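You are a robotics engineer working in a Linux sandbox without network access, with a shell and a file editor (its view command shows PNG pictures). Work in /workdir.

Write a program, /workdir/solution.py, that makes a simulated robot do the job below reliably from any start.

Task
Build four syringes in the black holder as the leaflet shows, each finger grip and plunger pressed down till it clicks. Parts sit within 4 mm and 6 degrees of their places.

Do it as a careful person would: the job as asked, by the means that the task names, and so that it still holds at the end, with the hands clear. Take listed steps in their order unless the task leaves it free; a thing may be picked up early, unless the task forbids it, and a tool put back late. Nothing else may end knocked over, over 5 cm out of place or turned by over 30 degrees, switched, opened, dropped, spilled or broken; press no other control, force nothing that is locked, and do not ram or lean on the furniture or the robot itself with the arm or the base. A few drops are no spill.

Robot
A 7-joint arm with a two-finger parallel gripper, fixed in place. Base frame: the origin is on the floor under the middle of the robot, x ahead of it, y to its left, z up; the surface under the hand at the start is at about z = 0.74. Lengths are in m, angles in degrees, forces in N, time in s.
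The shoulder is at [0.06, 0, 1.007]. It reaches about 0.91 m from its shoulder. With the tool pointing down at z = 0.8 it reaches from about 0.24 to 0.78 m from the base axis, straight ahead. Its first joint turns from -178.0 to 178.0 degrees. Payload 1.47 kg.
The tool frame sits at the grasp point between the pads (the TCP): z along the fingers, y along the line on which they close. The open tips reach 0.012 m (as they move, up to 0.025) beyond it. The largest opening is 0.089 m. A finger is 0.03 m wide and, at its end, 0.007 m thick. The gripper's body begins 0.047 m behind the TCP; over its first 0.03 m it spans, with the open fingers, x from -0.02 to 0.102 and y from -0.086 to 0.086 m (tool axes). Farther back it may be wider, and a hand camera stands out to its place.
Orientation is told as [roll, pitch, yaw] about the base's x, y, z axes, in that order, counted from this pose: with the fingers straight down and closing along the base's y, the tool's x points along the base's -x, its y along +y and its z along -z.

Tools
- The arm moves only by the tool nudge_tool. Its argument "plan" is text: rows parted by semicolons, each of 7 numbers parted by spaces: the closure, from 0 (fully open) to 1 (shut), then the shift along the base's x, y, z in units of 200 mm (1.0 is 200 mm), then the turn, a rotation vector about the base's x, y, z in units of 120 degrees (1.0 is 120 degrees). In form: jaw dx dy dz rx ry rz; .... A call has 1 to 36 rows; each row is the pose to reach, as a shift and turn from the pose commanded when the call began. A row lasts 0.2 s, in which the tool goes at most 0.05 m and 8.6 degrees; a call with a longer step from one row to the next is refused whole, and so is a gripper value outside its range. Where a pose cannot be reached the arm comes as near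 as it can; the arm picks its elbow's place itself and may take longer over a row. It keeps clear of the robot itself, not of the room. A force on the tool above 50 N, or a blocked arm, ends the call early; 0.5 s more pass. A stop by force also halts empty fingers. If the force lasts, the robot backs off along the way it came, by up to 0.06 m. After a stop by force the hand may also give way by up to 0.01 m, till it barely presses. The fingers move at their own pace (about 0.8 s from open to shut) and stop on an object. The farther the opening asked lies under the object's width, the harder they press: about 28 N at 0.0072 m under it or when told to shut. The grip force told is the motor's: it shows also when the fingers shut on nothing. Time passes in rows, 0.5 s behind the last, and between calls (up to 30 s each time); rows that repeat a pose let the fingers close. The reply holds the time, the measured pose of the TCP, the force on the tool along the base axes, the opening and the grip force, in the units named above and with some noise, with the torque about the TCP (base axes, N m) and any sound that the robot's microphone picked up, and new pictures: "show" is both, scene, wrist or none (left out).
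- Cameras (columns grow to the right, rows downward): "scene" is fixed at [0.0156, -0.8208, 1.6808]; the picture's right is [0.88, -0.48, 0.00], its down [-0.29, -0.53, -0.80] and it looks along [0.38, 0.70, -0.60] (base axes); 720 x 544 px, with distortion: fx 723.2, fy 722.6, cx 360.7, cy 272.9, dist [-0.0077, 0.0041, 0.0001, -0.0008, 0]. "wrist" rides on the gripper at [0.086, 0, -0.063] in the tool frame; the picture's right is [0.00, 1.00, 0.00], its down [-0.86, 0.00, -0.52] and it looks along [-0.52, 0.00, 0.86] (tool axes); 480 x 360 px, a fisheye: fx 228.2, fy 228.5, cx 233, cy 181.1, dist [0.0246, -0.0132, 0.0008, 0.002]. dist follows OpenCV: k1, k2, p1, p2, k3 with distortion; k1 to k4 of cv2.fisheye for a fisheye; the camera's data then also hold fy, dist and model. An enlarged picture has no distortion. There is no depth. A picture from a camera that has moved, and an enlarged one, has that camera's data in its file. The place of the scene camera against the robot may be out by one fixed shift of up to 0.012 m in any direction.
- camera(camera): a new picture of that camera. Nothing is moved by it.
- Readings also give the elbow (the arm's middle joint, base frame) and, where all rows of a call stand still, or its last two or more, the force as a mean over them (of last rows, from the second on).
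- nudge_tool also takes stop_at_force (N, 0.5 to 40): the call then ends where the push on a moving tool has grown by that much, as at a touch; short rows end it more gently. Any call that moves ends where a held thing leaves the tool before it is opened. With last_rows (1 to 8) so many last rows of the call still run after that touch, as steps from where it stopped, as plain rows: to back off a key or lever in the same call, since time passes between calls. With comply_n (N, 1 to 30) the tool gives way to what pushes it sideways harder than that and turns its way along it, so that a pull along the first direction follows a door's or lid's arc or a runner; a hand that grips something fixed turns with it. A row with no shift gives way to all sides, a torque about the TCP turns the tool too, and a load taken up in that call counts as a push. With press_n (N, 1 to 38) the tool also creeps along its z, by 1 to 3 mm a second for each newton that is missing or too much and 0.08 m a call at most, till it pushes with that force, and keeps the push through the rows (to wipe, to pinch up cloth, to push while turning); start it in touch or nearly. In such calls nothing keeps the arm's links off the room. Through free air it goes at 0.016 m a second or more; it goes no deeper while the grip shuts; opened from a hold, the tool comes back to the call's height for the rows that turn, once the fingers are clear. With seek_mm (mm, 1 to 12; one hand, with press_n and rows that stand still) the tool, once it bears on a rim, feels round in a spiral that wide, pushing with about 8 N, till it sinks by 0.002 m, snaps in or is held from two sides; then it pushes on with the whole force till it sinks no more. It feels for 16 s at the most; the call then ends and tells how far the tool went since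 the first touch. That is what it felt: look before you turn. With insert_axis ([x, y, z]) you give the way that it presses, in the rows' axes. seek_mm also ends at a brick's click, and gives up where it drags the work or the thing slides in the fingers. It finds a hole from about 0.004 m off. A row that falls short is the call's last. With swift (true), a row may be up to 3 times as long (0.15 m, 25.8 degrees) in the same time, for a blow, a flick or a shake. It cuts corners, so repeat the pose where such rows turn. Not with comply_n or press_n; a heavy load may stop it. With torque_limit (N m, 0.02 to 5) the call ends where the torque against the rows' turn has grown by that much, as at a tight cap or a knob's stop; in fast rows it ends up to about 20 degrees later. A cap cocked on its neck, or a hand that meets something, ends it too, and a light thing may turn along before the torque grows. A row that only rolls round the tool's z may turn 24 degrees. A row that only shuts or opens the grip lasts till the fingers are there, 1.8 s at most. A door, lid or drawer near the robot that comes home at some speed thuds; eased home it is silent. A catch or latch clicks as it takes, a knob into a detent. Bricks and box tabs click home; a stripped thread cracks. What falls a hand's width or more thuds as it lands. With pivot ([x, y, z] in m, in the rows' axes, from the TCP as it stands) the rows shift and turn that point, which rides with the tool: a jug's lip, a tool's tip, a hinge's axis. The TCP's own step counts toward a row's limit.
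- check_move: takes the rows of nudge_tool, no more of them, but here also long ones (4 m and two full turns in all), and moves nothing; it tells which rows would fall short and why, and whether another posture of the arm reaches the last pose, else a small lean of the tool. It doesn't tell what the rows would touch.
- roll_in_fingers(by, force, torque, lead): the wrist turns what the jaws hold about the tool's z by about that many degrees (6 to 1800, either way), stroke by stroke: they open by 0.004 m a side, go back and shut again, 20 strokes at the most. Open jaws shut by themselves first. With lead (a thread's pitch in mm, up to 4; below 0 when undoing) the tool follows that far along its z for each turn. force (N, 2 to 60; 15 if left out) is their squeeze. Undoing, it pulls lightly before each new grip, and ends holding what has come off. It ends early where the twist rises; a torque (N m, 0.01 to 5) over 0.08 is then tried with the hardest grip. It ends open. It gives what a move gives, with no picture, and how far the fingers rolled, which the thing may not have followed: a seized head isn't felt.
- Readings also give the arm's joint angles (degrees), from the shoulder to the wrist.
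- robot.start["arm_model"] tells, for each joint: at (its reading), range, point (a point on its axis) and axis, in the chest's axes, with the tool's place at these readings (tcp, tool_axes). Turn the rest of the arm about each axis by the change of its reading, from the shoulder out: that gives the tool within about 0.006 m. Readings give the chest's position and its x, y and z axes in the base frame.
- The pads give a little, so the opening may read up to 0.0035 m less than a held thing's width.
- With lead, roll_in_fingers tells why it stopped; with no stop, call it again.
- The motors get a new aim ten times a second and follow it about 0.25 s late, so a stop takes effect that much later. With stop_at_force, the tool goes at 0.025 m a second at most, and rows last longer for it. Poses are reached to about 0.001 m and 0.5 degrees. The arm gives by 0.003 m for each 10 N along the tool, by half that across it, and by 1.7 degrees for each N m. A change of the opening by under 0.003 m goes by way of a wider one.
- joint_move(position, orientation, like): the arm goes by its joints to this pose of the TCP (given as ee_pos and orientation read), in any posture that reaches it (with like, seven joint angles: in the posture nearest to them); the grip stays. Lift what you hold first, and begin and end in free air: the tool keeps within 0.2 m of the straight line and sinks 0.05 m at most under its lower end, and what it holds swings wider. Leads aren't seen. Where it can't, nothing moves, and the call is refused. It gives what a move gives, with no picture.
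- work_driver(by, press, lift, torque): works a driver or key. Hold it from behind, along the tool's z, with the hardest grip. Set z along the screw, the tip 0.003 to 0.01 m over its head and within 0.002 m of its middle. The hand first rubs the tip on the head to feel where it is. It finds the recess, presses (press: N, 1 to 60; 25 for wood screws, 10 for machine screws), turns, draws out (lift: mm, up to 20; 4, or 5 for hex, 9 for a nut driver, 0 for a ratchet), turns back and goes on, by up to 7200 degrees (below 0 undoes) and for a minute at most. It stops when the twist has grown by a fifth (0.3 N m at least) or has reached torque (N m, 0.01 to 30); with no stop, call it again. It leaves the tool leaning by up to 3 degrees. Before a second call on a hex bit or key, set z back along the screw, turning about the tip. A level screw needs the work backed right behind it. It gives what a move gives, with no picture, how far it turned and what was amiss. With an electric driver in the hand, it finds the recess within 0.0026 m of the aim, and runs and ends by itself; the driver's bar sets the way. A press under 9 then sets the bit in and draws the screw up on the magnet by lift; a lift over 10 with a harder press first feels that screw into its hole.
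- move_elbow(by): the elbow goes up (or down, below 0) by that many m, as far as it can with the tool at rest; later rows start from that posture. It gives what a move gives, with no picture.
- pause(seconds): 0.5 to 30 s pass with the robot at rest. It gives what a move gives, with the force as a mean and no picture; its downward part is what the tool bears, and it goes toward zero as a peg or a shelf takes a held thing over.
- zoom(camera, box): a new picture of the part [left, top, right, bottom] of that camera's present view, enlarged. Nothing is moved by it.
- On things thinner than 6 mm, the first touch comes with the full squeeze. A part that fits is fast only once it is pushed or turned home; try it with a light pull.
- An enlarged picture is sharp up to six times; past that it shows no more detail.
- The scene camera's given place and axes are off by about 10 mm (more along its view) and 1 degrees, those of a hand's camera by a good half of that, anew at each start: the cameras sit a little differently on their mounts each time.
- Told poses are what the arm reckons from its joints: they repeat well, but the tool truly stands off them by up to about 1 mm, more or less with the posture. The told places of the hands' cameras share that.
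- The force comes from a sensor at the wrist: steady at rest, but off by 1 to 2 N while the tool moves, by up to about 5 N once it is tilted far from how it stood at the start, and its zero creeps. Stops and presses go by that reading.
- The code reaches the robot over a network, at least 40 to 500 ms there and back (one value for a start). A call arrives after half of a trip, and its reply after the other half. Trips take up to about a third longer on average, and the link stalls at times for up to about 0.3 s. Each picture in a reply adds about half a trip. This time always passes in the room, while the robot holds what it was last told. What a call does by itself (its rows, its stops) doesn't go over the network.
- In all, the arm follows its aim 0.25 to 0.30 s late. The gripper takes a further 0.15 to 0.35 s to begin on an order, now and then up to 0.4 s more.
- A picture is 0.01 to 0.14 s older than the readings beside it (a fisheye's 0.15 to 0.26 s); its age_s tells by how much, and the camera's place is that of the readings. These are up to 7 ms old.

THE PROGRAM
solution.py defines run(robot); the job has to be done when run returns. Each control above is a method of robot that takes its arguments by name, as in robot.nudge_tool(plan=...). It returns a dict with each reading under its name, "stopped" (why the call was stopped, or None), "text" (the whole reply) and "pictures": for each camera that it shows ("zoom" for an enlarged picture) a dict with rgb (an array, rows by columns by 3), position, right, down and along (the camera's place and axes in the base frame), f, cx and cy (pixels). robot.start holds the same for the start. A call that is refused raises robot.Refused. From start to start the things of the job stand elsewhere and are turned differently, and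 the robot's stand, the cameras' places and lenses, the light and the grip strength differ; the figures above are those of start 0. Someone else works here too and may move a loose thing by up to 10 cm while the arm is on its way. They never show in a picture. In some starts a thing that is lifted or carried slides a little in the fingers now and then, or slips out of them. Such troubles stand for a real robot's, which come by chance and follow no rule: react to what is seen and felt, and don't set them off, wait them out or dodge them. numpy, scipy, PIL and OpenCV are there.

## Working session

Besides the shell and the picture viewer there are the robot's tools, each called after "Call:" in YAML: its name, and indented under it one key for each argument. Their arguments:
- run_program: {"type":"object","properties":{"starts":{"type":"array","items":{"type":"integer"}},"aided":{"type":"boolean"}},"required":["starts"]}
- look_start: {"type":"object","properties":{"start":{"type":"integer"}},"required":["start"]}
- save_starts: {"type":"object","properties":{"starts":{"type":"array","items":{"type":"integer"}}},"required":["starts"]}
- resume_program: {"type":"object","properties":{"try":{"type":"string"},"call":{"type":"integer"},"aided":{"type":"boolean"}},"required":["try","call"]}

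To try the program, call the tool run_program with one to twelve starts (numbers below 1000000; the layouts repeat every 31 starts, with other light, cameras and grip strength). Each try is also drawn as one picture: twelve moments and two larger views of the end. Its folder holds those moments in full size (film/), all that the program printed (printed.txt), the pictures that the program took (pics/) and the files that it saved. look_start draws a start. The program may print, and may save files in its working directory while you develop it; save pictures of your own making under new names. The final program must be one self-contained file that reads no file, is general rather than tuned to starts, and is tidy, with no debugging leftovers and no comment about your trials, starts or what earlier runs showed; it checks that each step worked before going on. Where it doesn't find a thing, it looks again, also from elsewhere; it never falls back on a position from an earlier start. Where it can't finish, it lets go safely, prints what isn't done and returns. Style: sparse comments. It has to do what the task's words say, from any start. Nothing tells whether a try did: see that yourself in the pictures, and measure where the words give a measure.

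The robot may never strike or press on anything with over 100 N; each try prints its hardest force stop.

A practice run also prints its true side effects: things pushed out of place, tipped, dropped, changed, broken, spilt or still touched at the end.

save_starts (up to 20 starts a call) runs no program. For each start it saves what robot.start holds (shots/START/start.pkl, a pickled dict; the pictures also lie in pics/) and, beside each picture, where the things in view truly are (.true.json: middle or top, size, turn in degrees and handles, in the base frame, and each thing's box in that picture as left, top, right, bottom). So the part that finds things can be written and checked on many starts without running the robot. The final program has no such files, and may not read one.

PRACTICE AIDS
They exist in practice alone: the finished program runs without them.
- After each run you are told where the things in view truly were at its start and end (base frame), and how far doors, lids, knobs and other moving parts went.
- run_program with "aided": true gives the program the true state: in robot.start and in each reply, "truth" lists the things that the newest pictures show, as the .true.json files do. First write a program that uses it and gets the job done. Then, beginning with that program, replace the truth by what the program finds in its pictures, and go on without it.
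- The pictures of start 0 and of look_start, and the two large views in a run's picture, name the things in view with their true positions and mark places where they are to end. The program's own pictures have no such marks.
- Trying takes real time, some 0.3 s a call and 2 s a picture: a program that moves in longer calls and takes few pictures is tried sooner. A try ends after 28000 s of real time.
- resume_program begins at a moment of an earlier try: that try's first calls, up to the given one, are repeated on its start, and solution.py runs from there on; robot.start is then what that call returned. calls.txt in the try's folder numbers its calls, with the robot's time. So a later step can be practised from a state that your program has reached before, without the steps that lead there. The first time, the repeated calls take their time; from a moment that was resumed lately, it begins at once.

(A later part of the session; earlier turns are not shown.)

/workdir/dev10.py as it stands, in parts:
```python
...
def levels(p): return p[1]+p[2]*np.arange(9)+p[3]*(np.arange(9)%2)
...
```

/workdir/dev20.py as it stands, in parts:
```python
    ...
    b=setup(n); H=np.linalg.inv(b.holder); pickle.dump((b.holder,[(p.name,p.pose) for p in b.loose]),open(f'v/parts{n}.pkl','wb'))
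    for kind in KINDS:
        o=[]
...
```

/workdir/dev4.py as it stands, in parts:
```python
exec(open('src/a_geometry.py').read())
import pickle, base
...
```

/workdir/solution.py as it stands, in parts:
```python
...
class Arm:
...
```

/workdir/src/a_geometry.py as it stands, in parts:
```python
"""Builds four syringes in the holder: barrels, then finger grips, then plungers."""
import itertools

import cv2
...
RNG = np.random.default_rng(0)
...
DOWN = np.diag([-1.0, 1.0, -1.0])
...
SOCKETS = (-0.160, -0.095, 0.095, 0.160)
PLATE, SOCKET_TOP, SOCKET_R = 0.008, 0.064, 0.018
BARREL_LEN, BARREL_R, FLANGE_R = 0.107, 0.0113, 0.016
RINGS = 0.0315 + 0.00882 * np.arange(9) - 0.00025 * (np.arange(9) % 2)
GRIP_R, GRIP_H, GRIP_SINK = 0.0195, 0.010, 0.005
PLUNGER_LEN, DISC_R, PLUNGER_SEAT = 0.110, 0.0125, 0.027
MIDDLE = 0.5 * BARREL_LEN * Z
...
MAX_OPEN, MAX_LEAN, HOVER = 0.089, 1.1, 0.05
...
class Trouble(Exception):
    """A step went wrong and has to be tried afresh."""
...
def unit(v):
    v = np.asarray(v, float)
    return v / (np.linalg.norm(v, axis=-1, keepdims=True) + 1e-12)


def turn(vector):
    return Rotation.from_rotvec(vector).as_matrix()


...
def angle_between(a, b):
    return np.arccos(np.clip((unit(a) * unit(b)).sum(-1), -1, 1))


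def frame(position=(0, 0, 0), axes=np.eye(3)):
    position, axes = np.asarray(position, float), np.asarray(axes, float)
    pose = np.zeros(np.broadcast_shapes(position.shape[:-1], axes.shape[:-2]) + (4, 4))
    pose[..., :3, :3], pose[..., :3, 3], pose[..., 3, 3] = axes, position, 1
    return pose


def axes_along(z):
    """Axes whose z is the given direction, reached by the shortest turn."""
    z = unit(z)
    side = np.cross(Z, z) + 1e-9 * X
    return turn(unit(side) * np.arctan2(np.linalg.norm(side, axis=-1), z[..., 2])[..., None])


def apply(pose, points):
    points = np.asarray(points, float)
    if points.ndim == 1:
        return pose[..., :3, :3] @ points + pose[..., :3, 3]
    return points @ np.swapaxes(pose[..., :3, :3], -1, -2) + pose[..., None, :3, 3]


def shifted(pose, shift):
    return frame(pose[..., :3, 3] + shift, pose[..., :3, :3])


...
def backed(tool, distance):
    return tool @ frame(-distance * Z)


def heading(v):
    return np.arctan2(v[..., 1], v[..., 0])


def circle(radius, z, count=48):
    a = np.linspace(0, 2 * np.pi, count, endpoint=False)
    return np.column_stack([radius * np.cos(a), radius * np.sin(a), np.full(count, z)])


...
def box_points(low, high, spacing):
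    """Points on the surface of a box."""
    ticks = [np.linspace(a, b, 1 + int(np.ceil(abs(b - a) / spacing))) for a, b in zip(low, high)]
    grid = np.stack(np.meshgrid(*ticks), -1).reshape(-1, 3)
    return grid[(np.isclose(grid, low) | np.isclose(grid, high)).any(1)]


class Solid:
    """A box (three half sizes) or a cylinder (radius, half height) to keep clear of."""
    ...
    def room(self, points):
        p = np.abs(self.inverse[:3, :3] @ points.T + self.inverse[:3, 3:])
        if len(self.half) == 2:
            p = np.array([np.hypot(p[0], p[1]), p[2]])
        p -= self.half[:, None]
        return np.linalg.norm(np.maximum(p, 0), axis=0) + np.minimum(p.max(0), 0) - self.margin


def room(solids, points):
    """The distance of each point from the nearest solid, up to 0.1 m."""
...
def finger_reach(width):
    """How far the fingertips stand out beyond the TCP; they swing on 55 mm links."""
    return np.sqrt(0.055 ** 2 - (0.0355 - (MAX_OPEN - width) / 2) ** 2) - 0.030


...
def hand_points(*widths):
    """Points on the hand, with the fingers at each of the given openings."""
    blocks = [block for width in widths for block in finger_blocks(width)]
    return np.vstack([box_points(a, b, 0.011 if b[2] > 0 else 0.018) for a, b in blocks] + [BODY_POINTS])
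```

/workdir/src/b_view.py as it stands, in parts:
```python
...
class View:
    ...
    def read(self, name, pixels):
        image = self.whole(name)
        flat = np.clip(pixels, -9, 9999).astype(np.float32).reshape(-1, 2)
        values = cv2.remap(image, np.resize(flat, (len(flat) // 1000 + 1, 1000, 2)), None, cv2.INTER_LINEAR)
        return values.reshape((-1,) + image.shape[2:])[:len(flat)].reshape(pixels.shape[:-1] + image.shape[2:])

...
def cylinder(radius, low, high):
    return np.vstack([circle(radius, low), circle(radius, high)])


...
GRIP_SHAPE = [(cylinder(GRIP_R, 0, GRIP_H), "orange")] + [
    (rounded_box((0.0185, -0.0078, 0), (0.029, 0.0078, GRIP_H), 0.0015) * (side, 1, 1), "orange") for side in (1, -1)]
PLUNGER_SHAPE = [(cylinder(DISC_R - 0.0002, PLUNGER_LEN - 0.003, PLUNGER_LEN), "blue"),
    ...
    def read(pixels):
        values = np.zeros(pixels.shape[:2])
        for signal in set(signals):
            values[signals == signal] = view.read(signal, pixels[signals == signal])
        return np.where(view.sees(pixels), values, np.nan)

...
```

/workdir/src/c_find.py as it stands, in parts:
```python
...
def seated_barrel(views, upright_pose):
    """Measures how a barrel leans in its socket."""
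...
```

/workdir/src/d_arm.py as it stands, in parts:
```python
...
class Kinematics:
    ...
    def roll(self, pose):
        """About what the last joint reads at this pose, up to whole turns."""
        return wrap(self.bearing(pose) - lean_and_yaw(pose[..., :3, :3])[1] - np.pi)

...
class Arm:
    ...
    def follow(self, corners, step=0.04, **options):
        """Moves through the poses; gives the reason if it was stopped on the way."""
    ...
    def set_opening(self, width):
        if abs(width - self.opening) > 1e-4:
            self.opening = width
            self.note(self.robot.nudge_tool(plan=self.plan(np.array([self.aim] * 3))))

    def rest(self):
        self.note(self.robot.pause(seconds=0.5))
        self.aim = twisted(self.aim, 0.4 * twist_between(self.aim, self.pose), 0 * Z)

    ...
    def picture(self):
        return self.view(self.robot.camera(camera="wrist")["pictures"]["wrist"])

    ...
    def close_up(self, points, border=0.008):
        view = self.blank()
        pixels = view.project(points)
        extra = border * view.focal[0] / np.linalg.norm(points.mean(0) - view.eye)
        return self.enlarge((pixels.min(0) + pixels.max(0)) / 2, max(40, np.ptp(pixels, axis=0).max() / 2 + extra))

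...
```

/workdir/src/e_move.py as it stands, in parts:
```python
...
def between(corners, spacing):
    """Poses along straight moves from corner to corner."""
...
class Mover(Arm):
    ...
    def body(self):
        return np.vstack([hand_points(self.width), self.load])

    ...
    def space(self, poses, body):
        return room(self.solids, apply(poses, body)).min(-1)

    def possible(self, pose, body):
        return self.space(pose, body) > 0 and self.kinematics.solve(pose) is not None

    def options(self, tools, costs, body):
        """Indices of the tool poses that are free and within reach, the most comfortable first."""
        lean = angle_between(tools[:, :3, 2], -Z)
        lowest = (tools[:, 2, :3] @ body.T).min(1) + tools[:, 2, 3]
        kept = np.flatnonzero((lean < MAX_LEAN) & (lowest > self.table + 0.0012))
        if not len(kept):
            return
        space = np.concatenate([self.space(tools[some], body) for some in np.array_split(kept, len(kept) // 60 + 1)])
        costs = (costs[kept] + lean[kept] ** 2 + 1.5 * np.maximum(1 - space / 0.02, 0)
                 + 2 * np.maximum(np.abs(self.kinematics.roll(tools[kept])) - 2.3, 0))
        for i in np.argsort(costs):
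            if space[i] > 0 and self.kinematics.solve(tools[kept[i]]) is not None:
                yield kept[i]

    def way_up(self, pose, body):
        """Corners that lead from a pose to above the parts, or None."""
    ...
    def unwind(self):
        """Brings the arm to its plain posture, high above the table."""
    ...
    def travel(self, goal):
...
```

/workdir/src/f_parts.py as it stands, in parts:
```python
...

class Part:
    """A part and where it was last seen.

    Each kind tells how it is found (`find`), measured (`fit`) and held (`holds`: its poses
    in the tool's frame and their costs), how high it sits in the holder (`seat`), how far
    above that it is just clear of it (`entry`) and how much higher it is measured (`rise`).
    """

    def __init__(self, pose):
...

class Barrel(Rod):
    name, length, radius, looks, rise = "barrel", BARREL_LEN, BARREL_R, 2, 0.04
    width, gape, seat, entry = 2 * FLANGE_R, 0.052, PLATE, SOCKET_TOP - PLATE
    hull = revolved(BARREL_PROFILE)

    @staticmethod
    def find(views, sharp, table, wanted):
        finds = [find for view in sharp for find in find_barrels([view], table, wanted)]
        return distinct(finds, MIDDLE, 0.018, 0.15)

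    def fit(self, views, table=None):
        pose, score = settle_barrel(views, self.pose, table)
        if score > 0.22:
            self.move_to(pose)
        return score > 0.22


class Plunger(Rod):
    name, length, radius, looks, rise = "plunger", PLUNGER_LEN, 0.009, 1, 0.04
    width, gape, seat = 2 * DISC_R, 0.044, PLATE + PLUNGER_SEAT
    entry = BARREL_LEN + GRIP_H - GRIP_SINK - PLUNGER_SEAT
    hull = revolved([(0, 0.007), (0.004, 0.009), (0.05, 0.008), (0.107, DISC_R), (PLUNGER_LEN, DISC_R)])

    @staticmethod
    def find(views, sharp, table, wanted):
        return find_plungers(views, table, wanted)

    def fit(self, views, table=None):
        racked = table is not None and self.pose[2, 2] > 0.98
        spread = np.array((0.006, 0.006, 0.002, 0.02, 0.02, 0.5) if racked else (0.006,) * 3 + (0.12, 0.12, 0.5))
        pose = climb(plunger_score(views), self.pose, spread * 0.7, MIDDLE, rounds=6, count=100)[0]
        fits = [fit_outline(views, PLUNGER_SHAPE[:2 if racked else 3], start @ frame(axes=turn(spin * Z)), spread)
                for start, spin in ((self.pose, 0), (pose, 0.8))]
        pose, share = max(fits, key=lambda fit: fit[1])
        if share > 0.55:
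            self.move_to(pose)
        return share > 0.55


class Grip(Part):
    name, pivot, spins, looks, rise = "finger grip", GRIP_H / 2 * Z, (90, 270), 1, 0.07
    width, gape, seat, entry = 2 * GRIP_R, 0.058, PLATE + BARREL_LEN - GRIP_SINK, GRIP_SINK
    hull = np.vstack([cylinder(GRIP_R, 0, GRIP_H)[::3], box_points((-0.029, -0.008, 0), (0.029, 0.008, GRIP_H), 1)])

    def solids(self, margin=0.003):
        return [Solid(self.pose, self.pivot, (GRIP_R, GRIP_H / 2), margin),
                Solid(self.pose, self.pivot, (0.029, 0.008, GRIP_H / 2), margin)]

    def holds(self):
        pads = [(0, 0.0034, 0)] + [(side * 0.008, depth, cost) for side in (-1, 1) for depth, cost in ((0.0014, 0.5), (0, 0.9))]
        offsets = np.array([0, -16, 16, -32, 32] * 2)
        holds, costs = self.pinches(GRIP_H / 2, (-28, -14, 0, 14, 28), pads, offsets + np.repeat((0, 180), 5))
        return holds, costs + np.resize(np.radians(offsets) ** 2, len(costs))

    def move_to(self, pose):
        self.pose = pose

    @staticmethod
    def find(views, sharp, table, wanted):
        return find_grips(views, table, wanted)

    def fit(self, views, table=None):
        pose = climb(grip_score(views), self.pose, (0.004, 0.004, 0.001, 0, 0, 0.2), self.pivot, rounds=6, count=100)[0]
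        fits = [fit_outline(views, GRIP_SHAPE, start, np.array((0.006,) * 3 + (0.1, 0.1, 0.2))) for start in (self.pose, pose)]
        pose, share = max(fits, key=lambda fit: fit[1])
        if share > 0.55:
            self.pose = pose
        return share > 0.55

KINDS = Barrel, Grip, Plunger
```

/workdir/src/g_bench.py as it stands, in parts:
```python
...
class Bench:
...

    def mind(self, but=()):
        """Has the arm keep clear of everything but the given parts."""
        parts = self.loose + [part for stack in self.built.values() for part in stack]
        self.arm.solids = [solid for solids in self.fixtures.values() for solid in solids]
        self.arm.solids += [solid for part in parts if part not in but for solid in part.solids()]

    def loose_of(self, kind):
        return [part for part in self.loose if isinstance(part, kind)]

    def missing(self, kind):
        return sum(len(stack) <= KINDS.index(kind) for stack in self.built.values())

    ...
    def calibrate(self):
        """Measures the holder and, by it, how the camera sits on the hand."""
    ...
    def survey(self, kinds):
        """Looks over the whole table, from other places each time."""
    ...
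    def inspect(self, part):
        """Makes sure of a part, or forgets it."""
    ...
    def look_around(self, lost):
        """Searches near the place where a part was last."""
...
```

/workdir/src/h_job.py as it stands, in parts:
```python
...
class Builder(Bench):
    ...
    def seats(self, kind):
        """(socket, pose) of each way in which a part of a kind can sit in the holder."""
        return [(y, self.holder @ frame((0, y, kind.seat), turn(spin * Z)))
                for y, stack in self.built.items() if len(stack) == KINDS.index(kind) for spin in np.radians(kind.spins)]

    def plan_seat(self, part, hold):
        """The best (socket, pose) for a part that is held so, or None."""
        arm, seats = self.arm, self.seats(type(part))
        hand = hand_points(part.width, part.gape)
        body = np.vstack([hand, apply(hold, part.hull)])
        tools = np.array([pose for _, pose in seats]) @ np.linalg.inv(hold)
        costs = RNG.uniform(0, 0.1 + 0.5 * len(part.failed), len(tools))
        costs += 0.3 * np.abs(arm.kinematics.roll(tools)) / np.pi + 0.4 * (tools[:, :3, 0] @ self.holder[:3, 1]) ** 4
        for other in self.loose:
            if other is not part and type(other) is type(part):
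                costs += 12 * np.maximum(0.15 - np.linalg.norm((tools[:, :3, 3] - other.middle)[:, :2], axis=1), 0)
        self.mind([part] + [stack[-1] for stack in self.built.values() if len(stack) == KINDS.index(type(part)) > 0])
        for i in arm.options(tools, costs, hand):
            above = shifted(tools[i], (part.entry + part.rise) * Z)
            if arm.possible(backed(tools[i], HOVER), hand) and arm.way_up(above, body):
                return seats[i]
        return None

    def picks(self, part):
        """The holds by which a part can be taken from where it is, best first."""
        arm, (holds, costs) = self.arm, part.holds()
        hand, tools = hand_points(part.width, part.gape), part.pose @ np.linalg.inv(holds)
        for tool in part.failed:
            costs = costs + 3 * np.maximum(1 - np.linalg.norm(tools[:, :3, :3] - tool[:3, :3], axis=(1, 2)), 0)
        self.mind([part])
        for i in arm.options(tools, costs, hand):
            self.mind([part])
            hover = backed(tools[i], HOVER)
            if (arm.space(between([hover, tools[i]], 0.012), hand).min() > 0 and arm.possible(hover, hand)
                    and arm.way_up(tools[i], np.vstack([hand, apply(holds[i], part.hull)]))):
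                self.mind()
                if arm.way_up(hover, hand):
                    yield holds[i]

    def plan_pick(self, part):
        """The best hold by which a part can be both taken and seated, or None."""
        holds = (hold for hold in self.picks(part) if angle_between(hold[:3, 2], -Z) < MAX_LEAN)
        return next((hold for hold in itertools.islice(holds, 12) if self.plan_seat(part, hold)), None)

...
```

```bash
cd /workdir && python3 - <<'E'
p='src/f_parts.py'; s=open(p).read()
a=s.index('class Part:'); b=s.index('class Barrel(')
s=s[:a]+'''Hold = collections.namedtuple("Hold", "pose width gape")


def pinches(width, levels, swings, pads, spins):
    """Poses of a part in the tool's frame, and their costs.

    The pads touch it at a level of its axis, which is swung about their line of closing;
    `pads` lists where on them they do so, as side, depth and cost.
    """
    poses, costs = [], []
    for level, swing, (side, depth, cost) in itertools.product(levels, np.radians(swings), pads):
        pinch = frame((side, 0, finger_reach(width) - depth), turn(swing * Y) @ DOWN) @ frame(-level * Z)
        poses.append(pinch @ frame(axes=turn(np.outer(spins, Z))))
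        costs.append(np.full(len(spins), cost + swing ** 2 + 20 * abs(level - levels[0])))
    return width, np.concatenate(poses), np.concatenate(costs)


class Part:
    """A part and where it was last seen.

    Each kind tells how it is found (`find`), measured (`fit`) and held (`holds`), how high it
    sits in the holder (`seat`), how far above that it is just clear of it (`entry`) and how
    much higher again it is measured (`rise`).
    """

    def __init__(self, pose):
        self.pose, self.sure, self.failed = pose, False, []

    @property
    def middle(self):
        return apply(self.pose, self.pivot)

    @property
    def points(self):
        return apply(self.pose, self.hull)

    def gap(self, other):
        return np.linalg.norm(self.middle - other.middle)


class Rod(Part):
    """A long part; it is pinched by the rim of its head, or by its body to be laid elsewhere."""
    pivot, spins = MIDDLE, np.radians(np.arange(0, 360, 15))

    def solids(self):
        return [Solid(self.pose, self.length / 2 * Z, (self.radius, self.length / 2), 0.004),
                Solid(self.pose, (self.length - 0.002) * Z, (self.head, 0.002), 0.004)]

    def holds(self):
        spins = self.spins - heading(self.pose[2, :2])
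        pads = [(0, 0.013, 0)] + [(side * x, depth, cost) for side in (-1, 1)
                                  for x, depth, cost in ((0.005, 0.009, 0.4), (0.009, 0.006, 0.9))]
        yield pinches(2 * self.head, [self.length - 0.0015], (-90, -15, 0, 15, 30, 45, 60, 90), pads, spins)
        yield pinches(2 * self.radius, (0.06, 0.045, 0.075, 0.033, 0.085), (-90, -75, 75, 90), [(0, 0.007, 0)], spins)

    def ups(self, hold):
        """Its own directions that can point up when it is put down from a hold."""
        towards = unit(-hold.pose[2, :3] * (1, 1, 0) + 1e-6 * X)
        return Z, unit(towards + (self.head - self.radius) / 0.085 * Z)

    def move_to(self, pose):
        """Takes a new pose, but not its spin, which means nothing."""
        axes = self.pose[:3, :3]
        self.pose = frame(pose[:3, 3], axes @ axes_along(axes.T @ pose[:3, 2]))


'''+s[b:]
s=s.replace('''    name, length, radius, looks, rise = "barrel", BARREL_LEN, BARREL_R, 2, 0.04
    width, gape, seat, entry = 2 * FLANGE_R, 0.052, PLATE, SOCKET_TOP - PLATE
''','''    name, length, radius, head, looks = "barrel", BARREL_LEN, BARREL_R, FLANGE_R, 2
    seat, entry, rise = PLATE, SOCKET_TOP - PLATE, 0.04
''')
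s=s.replace('''    name, length, radius, looks, rise = "plunger", PLUNGER_LEN, 0.009, 1, 0.04
    width, gape, seat = 2 * DISC_R, 0.044, PLATE + PLUNGER_SEAT
    entry = BARREL_LEN + GRIP_H - GRIP_SINK - PLUNGER_SEAT
''','''    name, length, radius, head, looks = "plunger", PLUNGER_LEN, 0.008, DISC_R, 1
    seat, entry, rise = PLATE + PLUNGER_SEAT, BARREL_LEN + GRIP_H - GRIP_SINK - PLUNGER_SEAT, 0.04
''')
a=s.index('class Grip('); b=s.index('    @staticmethod\n    def find(views, sharp, table, wanted):\n        return find_grips')
s=s[:a]+'''class Grip(Part):
    name, pivot, spins, looks = "finger grip", GRIP_H / 2 * Z, np.radians((90, 270)), 1
    seat, entry, rise = PLATE + BARREL_LEN - GRIP_SINK, GRIP_SINK, 0.07
    hull = np.vstack([cylinder(GRIP_R, 0, GRIP_H)[::3], box_points((-WING, -0.008, 0), (WING, 0.008, GRIP_H), 1)])

    def solids(self):
        return [Solid(self.pose, self.pivot, (GRIP_R, GRIP_H / 2), 0.003),
                Solid(self.pose, self.pivot, (WING, 0.008, GRIP_H / 2), 0.003)]

    def holds(self):
        pads = [(0, 0.0034, 0)] + [(side * 0.008, depth, cost) for side in (-1, 1)
                                   for depth, cost in ((0.0014, 0.5), (0, 0.9))]
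        for width, spins in ((2 * GRIP_R, (0, 16, 32, 148, 164)), (2 * WING, (90,))):
            yield pinches(width, [GRIP_H / 2], (-28, -14, 0, 14, 28), pads, np.radians(np.add.outer(spins, (0, 180)).ravel()))

    def ups(self, hold):
        return Z,

    def move_to(self, pose):
        self.pose = pose

'''+s[b:]
open(p,'w').write(s)
p='src/a_geometry.py'; s=open(p).read()
s=s.replace('import itertools\n','import collections\nimport itertools\n').replace('GRIP_R, GRIP_H, GRIP_SINK = 0.0195, 0.010, 0.005','GRIP_R, WING, GRIP_H, GRIP_SINK = 0.0195, 0.029, 0.010, 0.005')
open(p,'w').write(s)
p='src/b_view.py'; s=open(p).read()
s=s.replace('(0.029, 0.0078, GRIP_H)','(WING, 0.0078, GRIP_H)')
open(p,'w').write(s)
p='src/e_move.py'; s=open(p).read()
s=s.replace('''        lean = angle_between(tools[:, :3, 2], -Z)
        lowest = (tools[:, 2, :3] @ body.T).min(1) + tools[:, 2, 3]
        kept = np.flatnonzero((lean < MAX_LEAN) & (lowest > self.table + 0.0012))
''','''        lean, roll = angle_between(tools[:, :3, 2], -Z), np.abs(self.kinematics.roll(tools))
        lowest = (tools[:, 2, :3] @ body.T).min(1) + tools[:, 2, 3]
        kept = np.flatnonzero((lean < MAX_LEAN) & (roll < 2.85) & (lowest > self.table + 0.0012))
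''')
s=s.replace('''        costs = (costs[kept] + lean[kept] ** 2 + 1.5 * np.maximum(1 - space / 0.02, 0)
                 + 2 * np.maximum(np.abs(self.kinematics.roll(tools[kept])) - 2.3, 0))
''','''        costs = (costs + lean ** 2 + 2 * np.maximum(roll - 2.3, 0))[kept] + 1.5 * np.maximum(1 - space / 0.02, 0)
''')
open(p,'w').write(s)
E
cat > src/h_plan.py <<'E'


# ---------------------------------------------------------------- choosing holds and places

class Planner(Bench):
    def seats(self, kind):
        """(socket, pose) of each way in which a part of a kind can sit in the holder."""
        return [(y, self.holder @ frame((0, y, kind.seat), turn(spin * Z)))
                for y, stack in self.built.items() if len(stack) == KINDS.index(kind) for spin in kind.spins]

    def can_leave(self, tool, hand, load):
        """Whether the empty hand can come and go along its axis, and the laden one rise."""
        arm, hover = self.arm, backed(tool, HOVER)
        return (arm.space(between([hover, tool], 0.012), hand).min() > 0 and arm.possible(hover, hand)
                and arm.way_up(hover, hand) and arm.way_up(tool, np.vstack([hand, load])))

    def plan_seat(self, part, hold):
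        """The best (socket, pose) for a part that is held so, or None."""
        arm, seats = self.arm, self.seats(type(part))
        hand = hand_points(hold.width, hold.width + 0.01)
        tools = np.array([pose for _, pose in seats]) @ np.linalg.inv(hold.pose)
        costs = RNG.uniform(0, 0.1 + 0.5 * len(part.failed), len(tools))
        costs += 0.1 * np.abs(arm.kinematics.roll(tools)) + 0.4 * (tools[:, :3, 0] @ self.holder[:3, 1]) ** 4
        for other in self.loose_of(type(part)):
            if other is not part:
                costs += 12 * np.maximum(0.15 - np.linalg.norm((tools[:, :3, 3] - other.middle)[:, :2], axis=1), 0)
        self.mind([part] + [other for y, _ in seats for other in self.built[y][-1:]])
        for i in arm.options(tools, costs, hand):
            above = shifted(tools[i], (part.entry + part.rise) * Z)
            if arm.possible(backed(tools[i], HOVER), hand) and arm.way_up(above, np.vstack([hand, apply(hold.pose, part.hull)])):
                return seats[i]
        return None

    def picks(self, part, ignore=(), more=()):
        """The holds by which a part can be taken from where it is, best first."""
        for width, poses, costs in part.holds():
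            hand, tools = hand_points(width, width + 0.01), part.pose @ np.linalg.inv(poses)
            for tool in part.failed:
                costs = costs + 3 * np.maximum(1 - np.linalg.norm(tools[:, :3, :3] - tool[:3, :3], axis=(1, 2)), 0)
            self.mind([part, *ignore], more)
            for i in self.arm.options(tools, costs, hand):
                self.mind([part, *ignore], more)
                if self.can_leave(tools[i], hand, apply(poses[i], part.hull)):
                    spare = np.clip(self.arm.space(tools[i], hand) - 0.003, 0, 0.005)
                    yield Hold(poses[i], width, width + 0.01 + 2 * spare)

    def plan_pick(self, part):
        """The best hold by which a part can be both taken and seated, or None."""
        holds = (hold for hold in self.picks(part) if angle_between(hold.pose[:3, 2], -Z) < MAX_LEAN)
        return next((hold for hold in itertools.islice(holds, 12) if self.plan_seat(part, hold)), None)

    def cramped(self, grip):
        """Whether barrels in all the sockets would leave too little room to take a grip."""
        barrels = [Solid(self.holder, (0, y, 0.06), (FLANGE_R, 0.06), 0.008) for y in SOCKETS]
        return next(self.picks(grip, self.loose_of(Barrel), barrels), None) is None

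    def free_places(self, part, hold):
        """Poses in which a held part can rest on a clear stretch of the table, best first."""
        arm, hand = self.arm, hand_points(hold.width, hold.width + 0.01)
        self.mind()
        spots = apply(self.holder, list(itertools.product(np.arange(-0.28, 0.13, 0.03), np.arange(-0.4, 0.5, 0.03), [0.01])))
        reach = np.linalg.norm((spots - arm.kinematics.shoulder)[:, :2], axis=1)
        clear = room(arm.solids, spots[:, None] + circle(0.06, 0, 8)).min(1)
        costs = 30 * np.maximum(0.08 - clear, 0) + 8 * np.abs(reach - 0.38) + np.linalg.norm(spots - part.middle, axis=1)
        poses, prices = [], []
        for i, up, yaw in itertools.product(np.argsort(costs)[:12], part.ups(hold), np.radians(np.arange(0, 360, 30))):
            axes = turn(yaw * Z) @ axes_along(up).T
            poses.append(frame((*(spots[i] - axes @ part.pivot)[:2], arm.table - (part.hull @ axes[2]).min()), axes))
            prices.append(costs[i])
        tools = np.array(poses) @ np.linalg.inv(hold.pose)
        for i in arm.options(shifted(tools, 0.002 * Z), np.array(prices) + 0.2 * np.abs(arm.kinematics.roll(tools)), hand):
            self.mind()
            if self.can_leave(tools[i], hand, apply(hold.pose, part.hull)):
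                yield poses[i]
E
git mv 2>/dev/null; rm src/h_job.py; cat > src/i_job.py <<'E'


# ---------------------------------------------------------------- building

class Builder(Planner):
    def __init__(self, robot):
        super().__init__(robot)
        self.held, self.hold, self.lost = None, None, []

    def gather(self, kind):
        """Makes sure of as many loose parts of a kind as are still needed."""
        for surveys in range(3):
            while True:
                parts = self.loose_of(kind)
                if sum(part.sure for part in parts) >= self.missing(kind):
                    self.loose, self.lost = [part for part in self.loose if part.sure or part not in parts], []
                    return
                doubtful = [part for part in parts if not part.sure]
                if doubtful:
                    self.inspect(doubtful[0])
                elif self.lost:
                    self.look_around(self.lost.pop())
                else:
                    break
            if parts and surveys:
                return
            self.survey([kind])
        raise Trouble(f"no {kind.name} is to be found")

    def carry(self, part, hold):
        self.held, self.hold = part, hold
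        self.arm.load = np.zeros((0, 3)) if part is None else apply(hold.pose, part.hull)

    def holding(self):
        return self.held is not None and self.arm.width > 0.5 * self.hold.width

    def lose(self, part):
        self.loose = [other for other in self.loose if other is not part]
        self.lost.append(part)
        self.carry(None, None)

    def look_again(self, part):
        before = part.points
        if not part.fit([self.arm.close_up(before, 0.012)], self.arm.table):
            self.lose(part)
            raise Trouble(f"the {part.name} is not where it was")
        if np.abs(part.points - before).max() > 0.006:
            part.sure = False
            raise Trouble(f"the {part.name} has moved")

    def pick(self, part, hold):
        arm, grasp = self.arm, np.linalg.inv(hold.pose)
        part.failed.append(part.pose @ grasp)
        self.mind()
        arm.set_opening(hold.gape)
        arm.travel(backed(part.pose @ grasp, HOVER))
        self.look_again(part)
        self.mind([part])
        try:
            arm.go([backed(part.pose @ grasp, HOVER - 0.01), part.pose @ grasp], step=0.005, stop_at_force=4)
            arm.rest()
            self.look_again(part)
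            arm.go([part.pose @ grasp], step=0.002, stop_at_force=4)
            arm.set_opening(0)
            if not hold.width - 0.005 < arm.width < hold.width + 0.003:
                part.sure = False
                raise Trouble(f"the fingers missed the {part.name}")
        except Trouble:
            self.let_go(hold.gape)
            raise
        self.loose.remove(part)
        self.carry(part, hold)
        part.failed.clear()
        arm.go([shifted(arm.aim, 0.005 * Z)], step=0.003, stop_at_force=8)

    def let_go(self, gape):
        self.arm.set_opening(gape)
        self.carry(None, None)
        self.arm.follow([backed(self.arm.aim, HOVER)], step=0.012)
        self.arm.rest()

    def tool_for(self, pose, shift):
        return shifted(pose, shift) @ np.linalg.inv(self.hold.pose)

    def measure(self, also=()):
        """Measures how the part sits in the fingers; gives the picture."""
        arm, part = self.arm, self.held
        part.pose = arm.pose @ self.hold.pose
        view = arm.close_up(np.vstack([part.points, *also]), 0.01)
        if not part.fit([view]):
            raise Trouble(f"the {part.name} is hard to make out in the fingers")
        self.carry(part, self.hold._replace(pose=np.linalg.inv(arm.pose) @ part.pose))
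        return view

    def mouth(self, socket, view):
        """How far the opening that takes the next part lies off its socket's axis."""
        stack = self.built[socket]
        if not stack:
            return 0 * Z
        if len(stack) == 1:
            stack[0].move_to(seated_barrel([view], self.holder @ frame((0, socket, PLATE)))[0])
            top = apply(stack[0].pose, BARREL_LEN * Z)
        else:
            stack[1].fit([view])
            top = stack[1].middle
        off = (top - apply(self.holder, socket * Y)) * (1, 1, 0)
        return off if np.linalg.norm(off) < 0.006 else 0 * Z

    def press_to(self, tool, force):
        """Goes slowly to a pose or a touch; tells whether it touched."""
        stopped = self.arm.follow([tool], step=0.0015, stop_at_force=force)
        if stopped and "force" not in stopped:
            raise Trouble(stopped)
        return bool(stopped)

    def push_home(self, goal, off):
        arm, part = self.arm, self.held
        arm.sounds.clear()
        if isinstance(part, Rod):
            arm.go([self.tool_for(goal, off + (part.entry - 0.012) * Z), self.tool_for(goal, 0.004 * Z)],
                   step=0.004, stop_at_force=5)
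            off = 0 * Z
        for force in (4, 7, 11):
            touched = self.press_to(self.tool_for(goal, off - 0.007 * Z), force)
            if isinstance(part, Barrel):
                if touched and (arm.pose @ self.hold.pose - goal)[2, 3] < 0.003:
                    return
            elif any("snap" in sound for sound in arm.sounds):
                return
        raise Trouble(f"the {part.name} did not go home")

    def seat(self, socket, goal):
        arm, part = self.arm, self.held
        part.failed.append(goal)
        self.mind()
        arm.travel(self.tool_for(goal, (part.entry + part.rise) * Z))
        off = self.mouth(socket, self.measure([apply(goal, circle(0.02, part.entry + z, 8)) for z in (0, -0.03)]))
        arm.go([self.tool_for(goal, off + (part.entry + z) * Z) for z in (0.012, 0.004)], step=0.012)
        try:
            self.push_home(goal, off)
        except Trouble:
            if self.holding():
                rise = (self.tool_for(goal, (part.entry + 0.01) * Z) - arm.aim)[2, 3]
                arm.follow([shifted(arm.aim, rise * Z)], step=0.005, stop_at_force=10)
            raise
        part.pose = arm.pose @ self.hold.pose
        self.built[socket].append(part)
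        self.let_go(self.hold.width + 0.01)

    def set_aside(self):
        """Puts the held part down on a clear stretch of the table, if it can, where it is easy to take."""
        arm, part, places = self.arm, self.held, []
        for pose in itertools.islice(self.free_places(part, self.hold), 25):
            places.append(pose)
            if not self.seats(type(part)) or self.plan_pick(type(part)(pose)):
                places = [pose]
                break
        if not places:
            raise Trouble(f"there is no room to put the {part.name} down")
        self.mind()
        arm.travel(self.tool_for(places[0], 0.03 * Z))
        self.measure()
        arm.go([self.tool_for(places[0], 0.006 * Z)], step=0.005, stop_at_force=4)
        self.press_to(self.tool_for(places[0], -0.002 * Z), 3)
        self.loose.append(type(part)(arm.pose @ self.hold.pose))
        self.let_go(self.hold.width + 0.02)

    def clear_holder(self):
        """Moves away a grip that barrels in the holder would hem in; tells whether it did."""
        for grip in self.loose_of(Grip):
            if len(grip.failed) < 2 and self.cramped(grip) and next(self.picks(grip), None):
                if grip.sure:
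                    self.pick(grip, next(self.picks(grip)))
                else:
                    self.inspect(grip)
                return True
        return False

    def take(self, kind):
        self.gather(kind)
        if kind is Barrel and self.clear_holder():
            return
        parts = sorted(self.loose_of(kind), key=lambda part: (len(part.failed), -round(part.pose[2, 2])))
        for plan in (self.plan_pick, lambda part: next(self.picks(part), None)):
            for part in parts:
                hold = plan(part)
                if hold is not None:
                    return self.pick(part, hold)
        raise Trouble(f"no {kind.name} can be reached")

    def step(self, kind):
        if self.held is None:
            return self.take(kind)
        plan = isinstance(self.held, kind) and self.plan_seat(self.held, self.hold)
        return self.seat(*plan) if plan else self.set_aside()

    def build(self):
        self.calibrate()
        self.survey(KINDS)
        for kind in KINDS:
            for _ in range(24):
                if not self.missing(kind):
                    break
                try:
                    self.step(kind)
                except Trouble as trouble:
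                    print(f"{kind.name}: {trouble}")
                    self.arm.rest()
                    if self.held is not None and not self.holding():
                        self.held.pose = self.arm.pose @ self.hold.pose
                        self.lose(self.held)
            else:
                raise Trouble("too many")
        self.mind()
        self.arm.unwind()


def run(robot):
    Builder(robot).build()
E
python3 - <<'E'
p='/workdir/src/g_bench.py'; s=open(p).read()
s=s.replace('''    def mind(self, but=()):
        """Has the arm keep clear of everything but the given parts."""''','''    def mind(self, but=(), more=()):
        """Has the arm keep clear of everything but the given parts, and of some more solids."""''')
s=s.replace('''for solids in self.fixtures.values() for solid in solids]''','''for solids in (*self.fixtures.values(), more) for solid in solids]''')
open(p,'w').write(s)
p='/workdir/dev20.py'; s=open(p).read()
s=s.replace('[f-h]','[f-i]')
a=s.index("    for kind in KINDS:")
s=s[:a]+'''    print(n,'cramped',[b.cramped(g) for g in b.loose_of(Grip)])
    for kind in KINDS:
        o=[]
        while b.loose_of(kind) and b.missing(kind):
            t0=time.time()
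            for p in sorted(b.loose_of(kind), key=lambda part: -round(part.pose[2, 2])):
                h=b.plan_pick(p)
                if h is not None: break
            if h is None:
                h=next(b.picks(p),None); b.loose.remove(p)
                if h:
                    for k,pose in enumerate(itertools.islice(b.free_places(p,h),25)):
                        if b.plan_pick(kind(pose)): break
                    o.append('ASIDE(w%.0f sw%.0f k%d to %s %.1fs)'%(h.width*1000,np.degrees(np.arctan2(-h.pose[0,2],-h.pose[2,2])),k,apply(H,pose[:3,3])[:2].round(2),time.time()-t0)); b.loose.append(kind(pose)); continue
                o.append('FAIL %s tilt %.0f %.1fs'%(apply(H,p.middle)[:2].round(2),np.degrees(np.arccos(p.pose[2,2])),time.time()-t0)); y,g=b.seats(kind)[0]
            else:
                T=p.pose@np.linalg.inv(h.pose); b.mind([p]); sp=b.arm.space(T,hand_points(h.width,h.gape)); y,g=b.plan_seat(p,h); b.loose.remove(p)
                o.append('[t%.0f sw%.0f ln%.0f q%.0f/%.0f sp%.0f%s]'%(np.degrees(angle_between(p.pose[:3,2],Z)),np.degrees(np.arctan2(-h.pose[0,2],-h.pose[2,2])),np.degrees(angle_between(T[:3,2],-Z)),np.degrees(b.arm.kinematics.roll(T)),np.degrees(b.arm.kinematics.roll(g@np.linalg.inv(h.pose))),sp*1000,' WING' if h.width>0.05 else ''))
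            p.pose=g; b.built[y].append(p)
        if kind is not Plunger or 'FAIL' in ''.join(o): print(n,kind.name[:5],' '.join(o),flush=True)
'''
open(p,'w').write(s)
E
sh par.sh dev20.py
```

```text
0 cramped [False, False, False, False]
0 barre [t0 sw-0 ln0 q-112/11 sp54] [t0 sw-0 ln0 q-126/48 sp27] [t0 sw-15 ln15 q61/-5 sp32] ASIDE(w32 sw90 k0 to [-0.19  0.27] 0.7s) [t87 sw60 ln27 q-3/85 sp59]
0 finge [t0 sw-0 ln0 q17/-78 sp34] [t0 sw-0 ln0 q85/-102 sp48] [t0 sw-0 ln0 q-78/-65 sp100] [t0 sw-0 ln0 q-46/76 sp15]
2 cramped [False, False, False, False]
2 barre [t0 sw-0 ln0 q8/5 sp22] [t0 sw-0 ln0 q-129/-0 sp51] [t0 sw-0 ln0 q-58/-39 sp100] [t53 sw15 ln38 q27/-61 sp0]
2 finge [t0 sw-0 ln0 q71/48 sp22] [t0 sw-0 ln0 q127/-75 sp68] [t0 sw-0 ln0 q-17/-85 sp37] [t0 sw-0 ln0 q19/-78 sp25]
4 cramped [False, False, False, False]
4 barre [t0 sw-15 ln15 q3/28 sp38] [t0 sw-0 ln0 q122/-15 sp34] [t0 sw45 ln45 q-149/-70 sp33] [t0 sw-0 ln0 q-109/68 sp56]
4 finge [t0 sw-0 ln0 q-71/98 sp35] [t0 sw-0 ln0 q-72/-24 sp26] [t0 sw-0 ln0 q88/90 sp78] [t0 sw-0 ln0 q-29/-46 sp12]
5 cramped [False, False, False, False]
5 barre [t0 sw-0 ln0 q-87/3 sp38] [t0 sw-0 ln0 q-129/3 sp34] [t0 sw-15 ln15 q31/56 sp47] [t88 sw45 ln43 q-16/-58 sp2]
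5 finge [t0 sw-0 ln0 q-122/86 sp29] [t0 sw-0 ln0 q114/-65 sp63] [t0 sw-0 ln0 q57/-40 sp12] [t0 sw-0 ln0 q-3/62 sp56]
6 cramped [False, False, False, False]
6 barre [t0 sw-15 ln15 q45/-20 sp18] [t0 sw-0 ln0 q-77/48 sp43] [t0 sw-15 ln15 q-3/10 sp52] ASIDE(w32 sw-90 k2 to [-0.33  0.23] 1.0s) [t87 sw45 ln42 q-154/78 sp61]
6 finge [t0 sw-0 ln0 q105/78 sp22] [t0 sw-0 ln0 q-94/82 sp11] [t0 sw-0 ln0 q-13/-104 sp37] [t0 sw-0 ln0 q103/-62 sp10]
7 cramped [False, False, False, False]
7 barre [t0 sw-0 ln0 q-118/-7 sp65] [t0 sw45 ln45 q146/104 sp8] [t0 sw-0 ln0 q10/-2 sp62] [t0 sw30 ln30 q-141/-41 sp43]
7 finge [t0 sw-0 ln0 q116/-62 sp58] [t0 sw-0 ln0 q68/-56 sp35] [t0 sw-0 ln0 q88/-90 sp21] [t0 sw-0 ln0 q-29/82 sp37]
8 cramped [False, False, False, False]
8 barre [t0 sw-0 ln0 q-9/-12 sp25] [t0 sw-0 ln0 q29/3 sp29] [t0 sw-0 ln0 q-43/55 sp33] [t0 sw-0 ln0 q-111/-36 sp61]
8 finge [t0 sw-0 ln0 q36/78 sp20] [t0 sw-0 ln0 q-100/-34 sp17] [t0 sw-0 ln0 q-102/-63 sp94] [t0 sw-0 ln0 q-62/76 sp21]
9 cramped [False, False, False, False]
9 barre [t0 sw-0 ln0 q87/-12 sp46] [t0 sw-0 ln0 q41/10 sp21] [t0 sw-0 ln0 q-129/-64 sp42] ASIDE(w32 sw-90 k2 to [-0.28  0.21] 1.3s) [t87 sw45 ln42 q156/81 sp100]
9 finge [t0 sw-0 ln0 q-3/46 sp23] [t0 sw-0 ln0 q-111/-33 sp10] [t0 sw-0 ln0 q-2/54 sp34] [t0 sw-0 ln0 q-48/76 sp55]
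10 cramped [False, False, False, False]
10 barre [t0 sw30 ln30 q-137/-48 sp37] [t0 sw-0 ln0 q6/-0 sp83] [t0 sw30 ln30 q159/94 sp44] [t0 sw-0 ln0 q-120/-39 sp54]
10 finge [t0 sw-0 ln0 q-44/-85 sp45] [t0 sw-0 ln0 q74/-75 sp34] [t0 sw-0 ln0 q131/-78 sp17] [t0 sw-0 ln0 q135/-133 sp7]
11 cramped [False, False, False, False]
11 barre [t0 sw-15 ln15 q-38/20 sp61] [t0 sw-0 ln0 q26/-18 sp61] [t0 sw-0 ln0 q66/-48 sp56] [t90 sw45 ln45 q-51/-66 sp4]
11 finge [t0 sw-0 ln0 q-114/-78 sp100] [t0 sw-0 ln0 q37/64 sp6] [t0 sw-0 ln0 q-1/77 sp52] [t0 sw-0 ln0 q93/72 sp19]
13 cramped [False, False, False, False]
13 barre [t0 sw-0 ln0 q-119/-13 sp44] [t0 sw-0 ln0 q-99/54 sp56] [t12 sw-0 ln12 q109/9 sp27] [t88 sw60 ln28 q-96/80 sp4]
13 finge [t0 sw-0 ln0 q-32/87 sp13] [t0 sw-0 ln0 q29/-80 sp22] [t0 sw-0 ln0 q-42/81 sp25] [t0 sw-0 ln0 q117/92 sp18]
14 cramped [False, True, False, False]
14 barre [t0 sw-0 ln0 q-121/21 sp43] [t0 sw-15 ln15 q-31/20 sp36] [t0 sw-0 ln0 q-123/73 sp100] [t90 sw45 ln45 q30/84 sp15]
14 finge [t0 sw-0 ln0 q-159/-23 sp20] [t0 sw-0 ln0 q-36/-77 sp78] [t0 sw-0 ln0 q27/-101 sp1] FAIL [0.06 0.08] tilt 0 0.1s
```

```bash
cd /workdir && cat > devtail.py <<'E'


# ---- dev logging
import pickle as _pickle, time as _time, resource as _resource, traceback as _tb
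_S = dict(n=0, v=0, truth=[], clock=0)
_calls = open('calls.log', 'w', buffering=1); _views = open('views.pkl', 'wb')
def _say(*a): print('[%d t=%.0f]' % (_S['n'], _S['clock']), *a); print('##', *a, file=_calls)
class _Rec:
    def __init__(s, robot): s._r = robot; s.start = robot.start; s.Refused = robot.Refused
    def __getattr__(s, name):
        def call(**kw):
            _S['n'] += 1
            try: r = getattr(s._r, name)(**kw)
            except s.Refused as e:
                _say('REFUSED', name, e); raise
            if 'truth' in r: _S['truth'] = r['truth']
            _S['clock'] = r.get('clock', _S['clock'])
            print(_S['n'], name, kw['plan'].count(';') + 1 if 'plan' in kw else '', {k: v for k, v in kw.items() if k != 'plan'},
                  *[r.get(k) for k in ('clock', 'ee_pos', 'orientation', 'wrist_force', 'width', 'joint angles', 'heard', 'stopped')], file=_calls)
            st = r.get('stopped') or ''
            if (st and 'as much as was asked' not in st) or r.get('heard') not in (None, 'snap'): _say(name, st[:200], '| heard', r.get('heard'))
            return r
        return call
_view = Arm.view
def _v(self, picture):
    view = _view(self, picture); view.index = -1
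    if picture.get('rgb') is not self.lens['rgb'] or picture is self.lens:
        view.index = _S['v']; _S['v'] += 1
        _pickle.dump(dict(call=_S['n'], picture=picture, tool=view.tool, width=view.width, mount=self.mount.copy(), truth=_S['truth']), _views); _views.flush()
    return view
Arm.view = _v
_NAMES = {'barrel': 'glass barrel', 'finger grip': 'finger grip', 'plunger': 'plunger'}
def _err(name, pose):
    mid = apply(pose, {'barrel': 0.0535, 'finger grip': 0.005, 'plunger': 0.055}[name] * Z)
    out = '%s tilt %.1f' % (mid.round(4), np.degrees(angle_between(pose[:3, 2], Z)))
    T = [t for t in _S['truth'] if t['name'] == _NAMES[name]]
    if T:
        t = min(T, key=lambda t: np.linalg.norm(t['centre'] - mid)); out += ' err %s ttilt %s' % (((mid - t['centre']) * 1000).round(), t['tilt'])
    return out
def _wrap(owner, name, text):
    f = owner[name] if isinstance(owner, dict) else getattr(owner, name)
    def g(*a, **k):
        r = f(*a, **k); t = text(r, *a, **k)
        if t: _say(t)
        return r
    if isinstance(owner, dict): owner[name] = g
    else: setattr(owner, name, g)
_wrap(globals(), 'settle_barrel', lambda r, *a, **k: _S.update(q=r[1]))
_wrap(globals(), 'fit_outline', lambda r, *a, **k: _S.update(q=max(r[1], _S.get('q', 0))))
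def _fit(r, self, views, table=None):
    _pickle.dump(dict(fit=self.name, views=[getattr(v, 'index', -1) for v in views], pose=self.pose, ok=r, table=table), _views)
    return '  fit %s v%s %s q=%.2f %s' % (self.name, [getattr(v, 'index', -1) for v in views], 'ok' if r else 'NO', _S.pop('q', 0), _err(self.name, self.pose))
for _k in KINDS: _wrap(_k, 'fit', _fit)
_wrap(globals(), 'seated_barrel', lambda r, views, p: '  seated v%s q=%.2f %s' % ([v.index for v in views], r[1], _err('barrel', r[0])))
def _hold(h): return 'swing %.1f roll %.1f at %s w %.0f/%.0f' % (np.degrees(np.arctan2(-h.pose[0, 2], -h.pose[2, 2])), np.degrees(h.pose[1, 2]), (h.pose[:3, 3] * 1000).round(1), h.width * 1000, h.gape * 1000)
_wrap(Builder, 'calibrate', lambda r, s: (_S.pop('q', 0), _pickle.dump(dict(holder=s.holder, mount=s.arm.mount.copy()), _views), 'holder %s %.1f mount %s' % (s.holder[:3, 3].round(4), np.degrees(heading(s.holder[:3, 0])), (s.arm.mount * 1000).round(1)))[2])
_wrap(Builder, 'note_parts', lambda r, s, kind, *a: 'noted %s: %s' % (kind.name, ' '.join(str(p.middle.round(3)) + '*' * p.sure for p in s.loose_of(kind))))
_wrap(Builder, 'pick', lambda r, s, p, h: 'PICKED %s %s width %.4f q %s' % (p.name, _hold(h), s.arm.width, np.degrees(s.arm.joints).round()))
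_wrap(Builder, 'measure', lambda r, s, *a: '  in hand %s' % _hold(s.hold))
_wrap(Builder, 'mouth', lambda r, s, *a: '  mouth %s' % (r * 1000).round(1))
_wrap(Builder, 'seat', lambda r, s, y, g: 'SEATED %s %.3f off %s q %s' % (s.built[y][-1].name, y, ((s.built[y][-1].pose - g)[:3, 3] * 1000).round(1), np.degrees(s.arm.joints).round()))
_wrap(Builder, 'set_aside', lambda r, s: 'ASIDE')
_wrap(Mover, 'unwind', lambda r, s: 'unwound %s' % np.degrees(s.joints).round())
_run = run
def run(robot):
    rec = _Rec(robot); t = _time.time()
    try: _run(rec)
    except Exception: _say('CRASH', _tb.format_exc()[-1500:])
    print('real', round(_time.time() - t), 'cpu', round(_time.process_time()), 'calls', _S['n'], 'pics', _S['v'], 'MB', _resource.getrusage(0).ru_maxrss // 1000)
E
cat > mk.sh <<'E'
cd /workdir; cat src/*.py devtail.py > solution.py; python3 -m pyflakes solution.py 2>/dev/null; python3 -c "import ast;ast.parse(open('/workdir/solution.py').read())"
E
sh mk.sh
```

```text
(no output)
```

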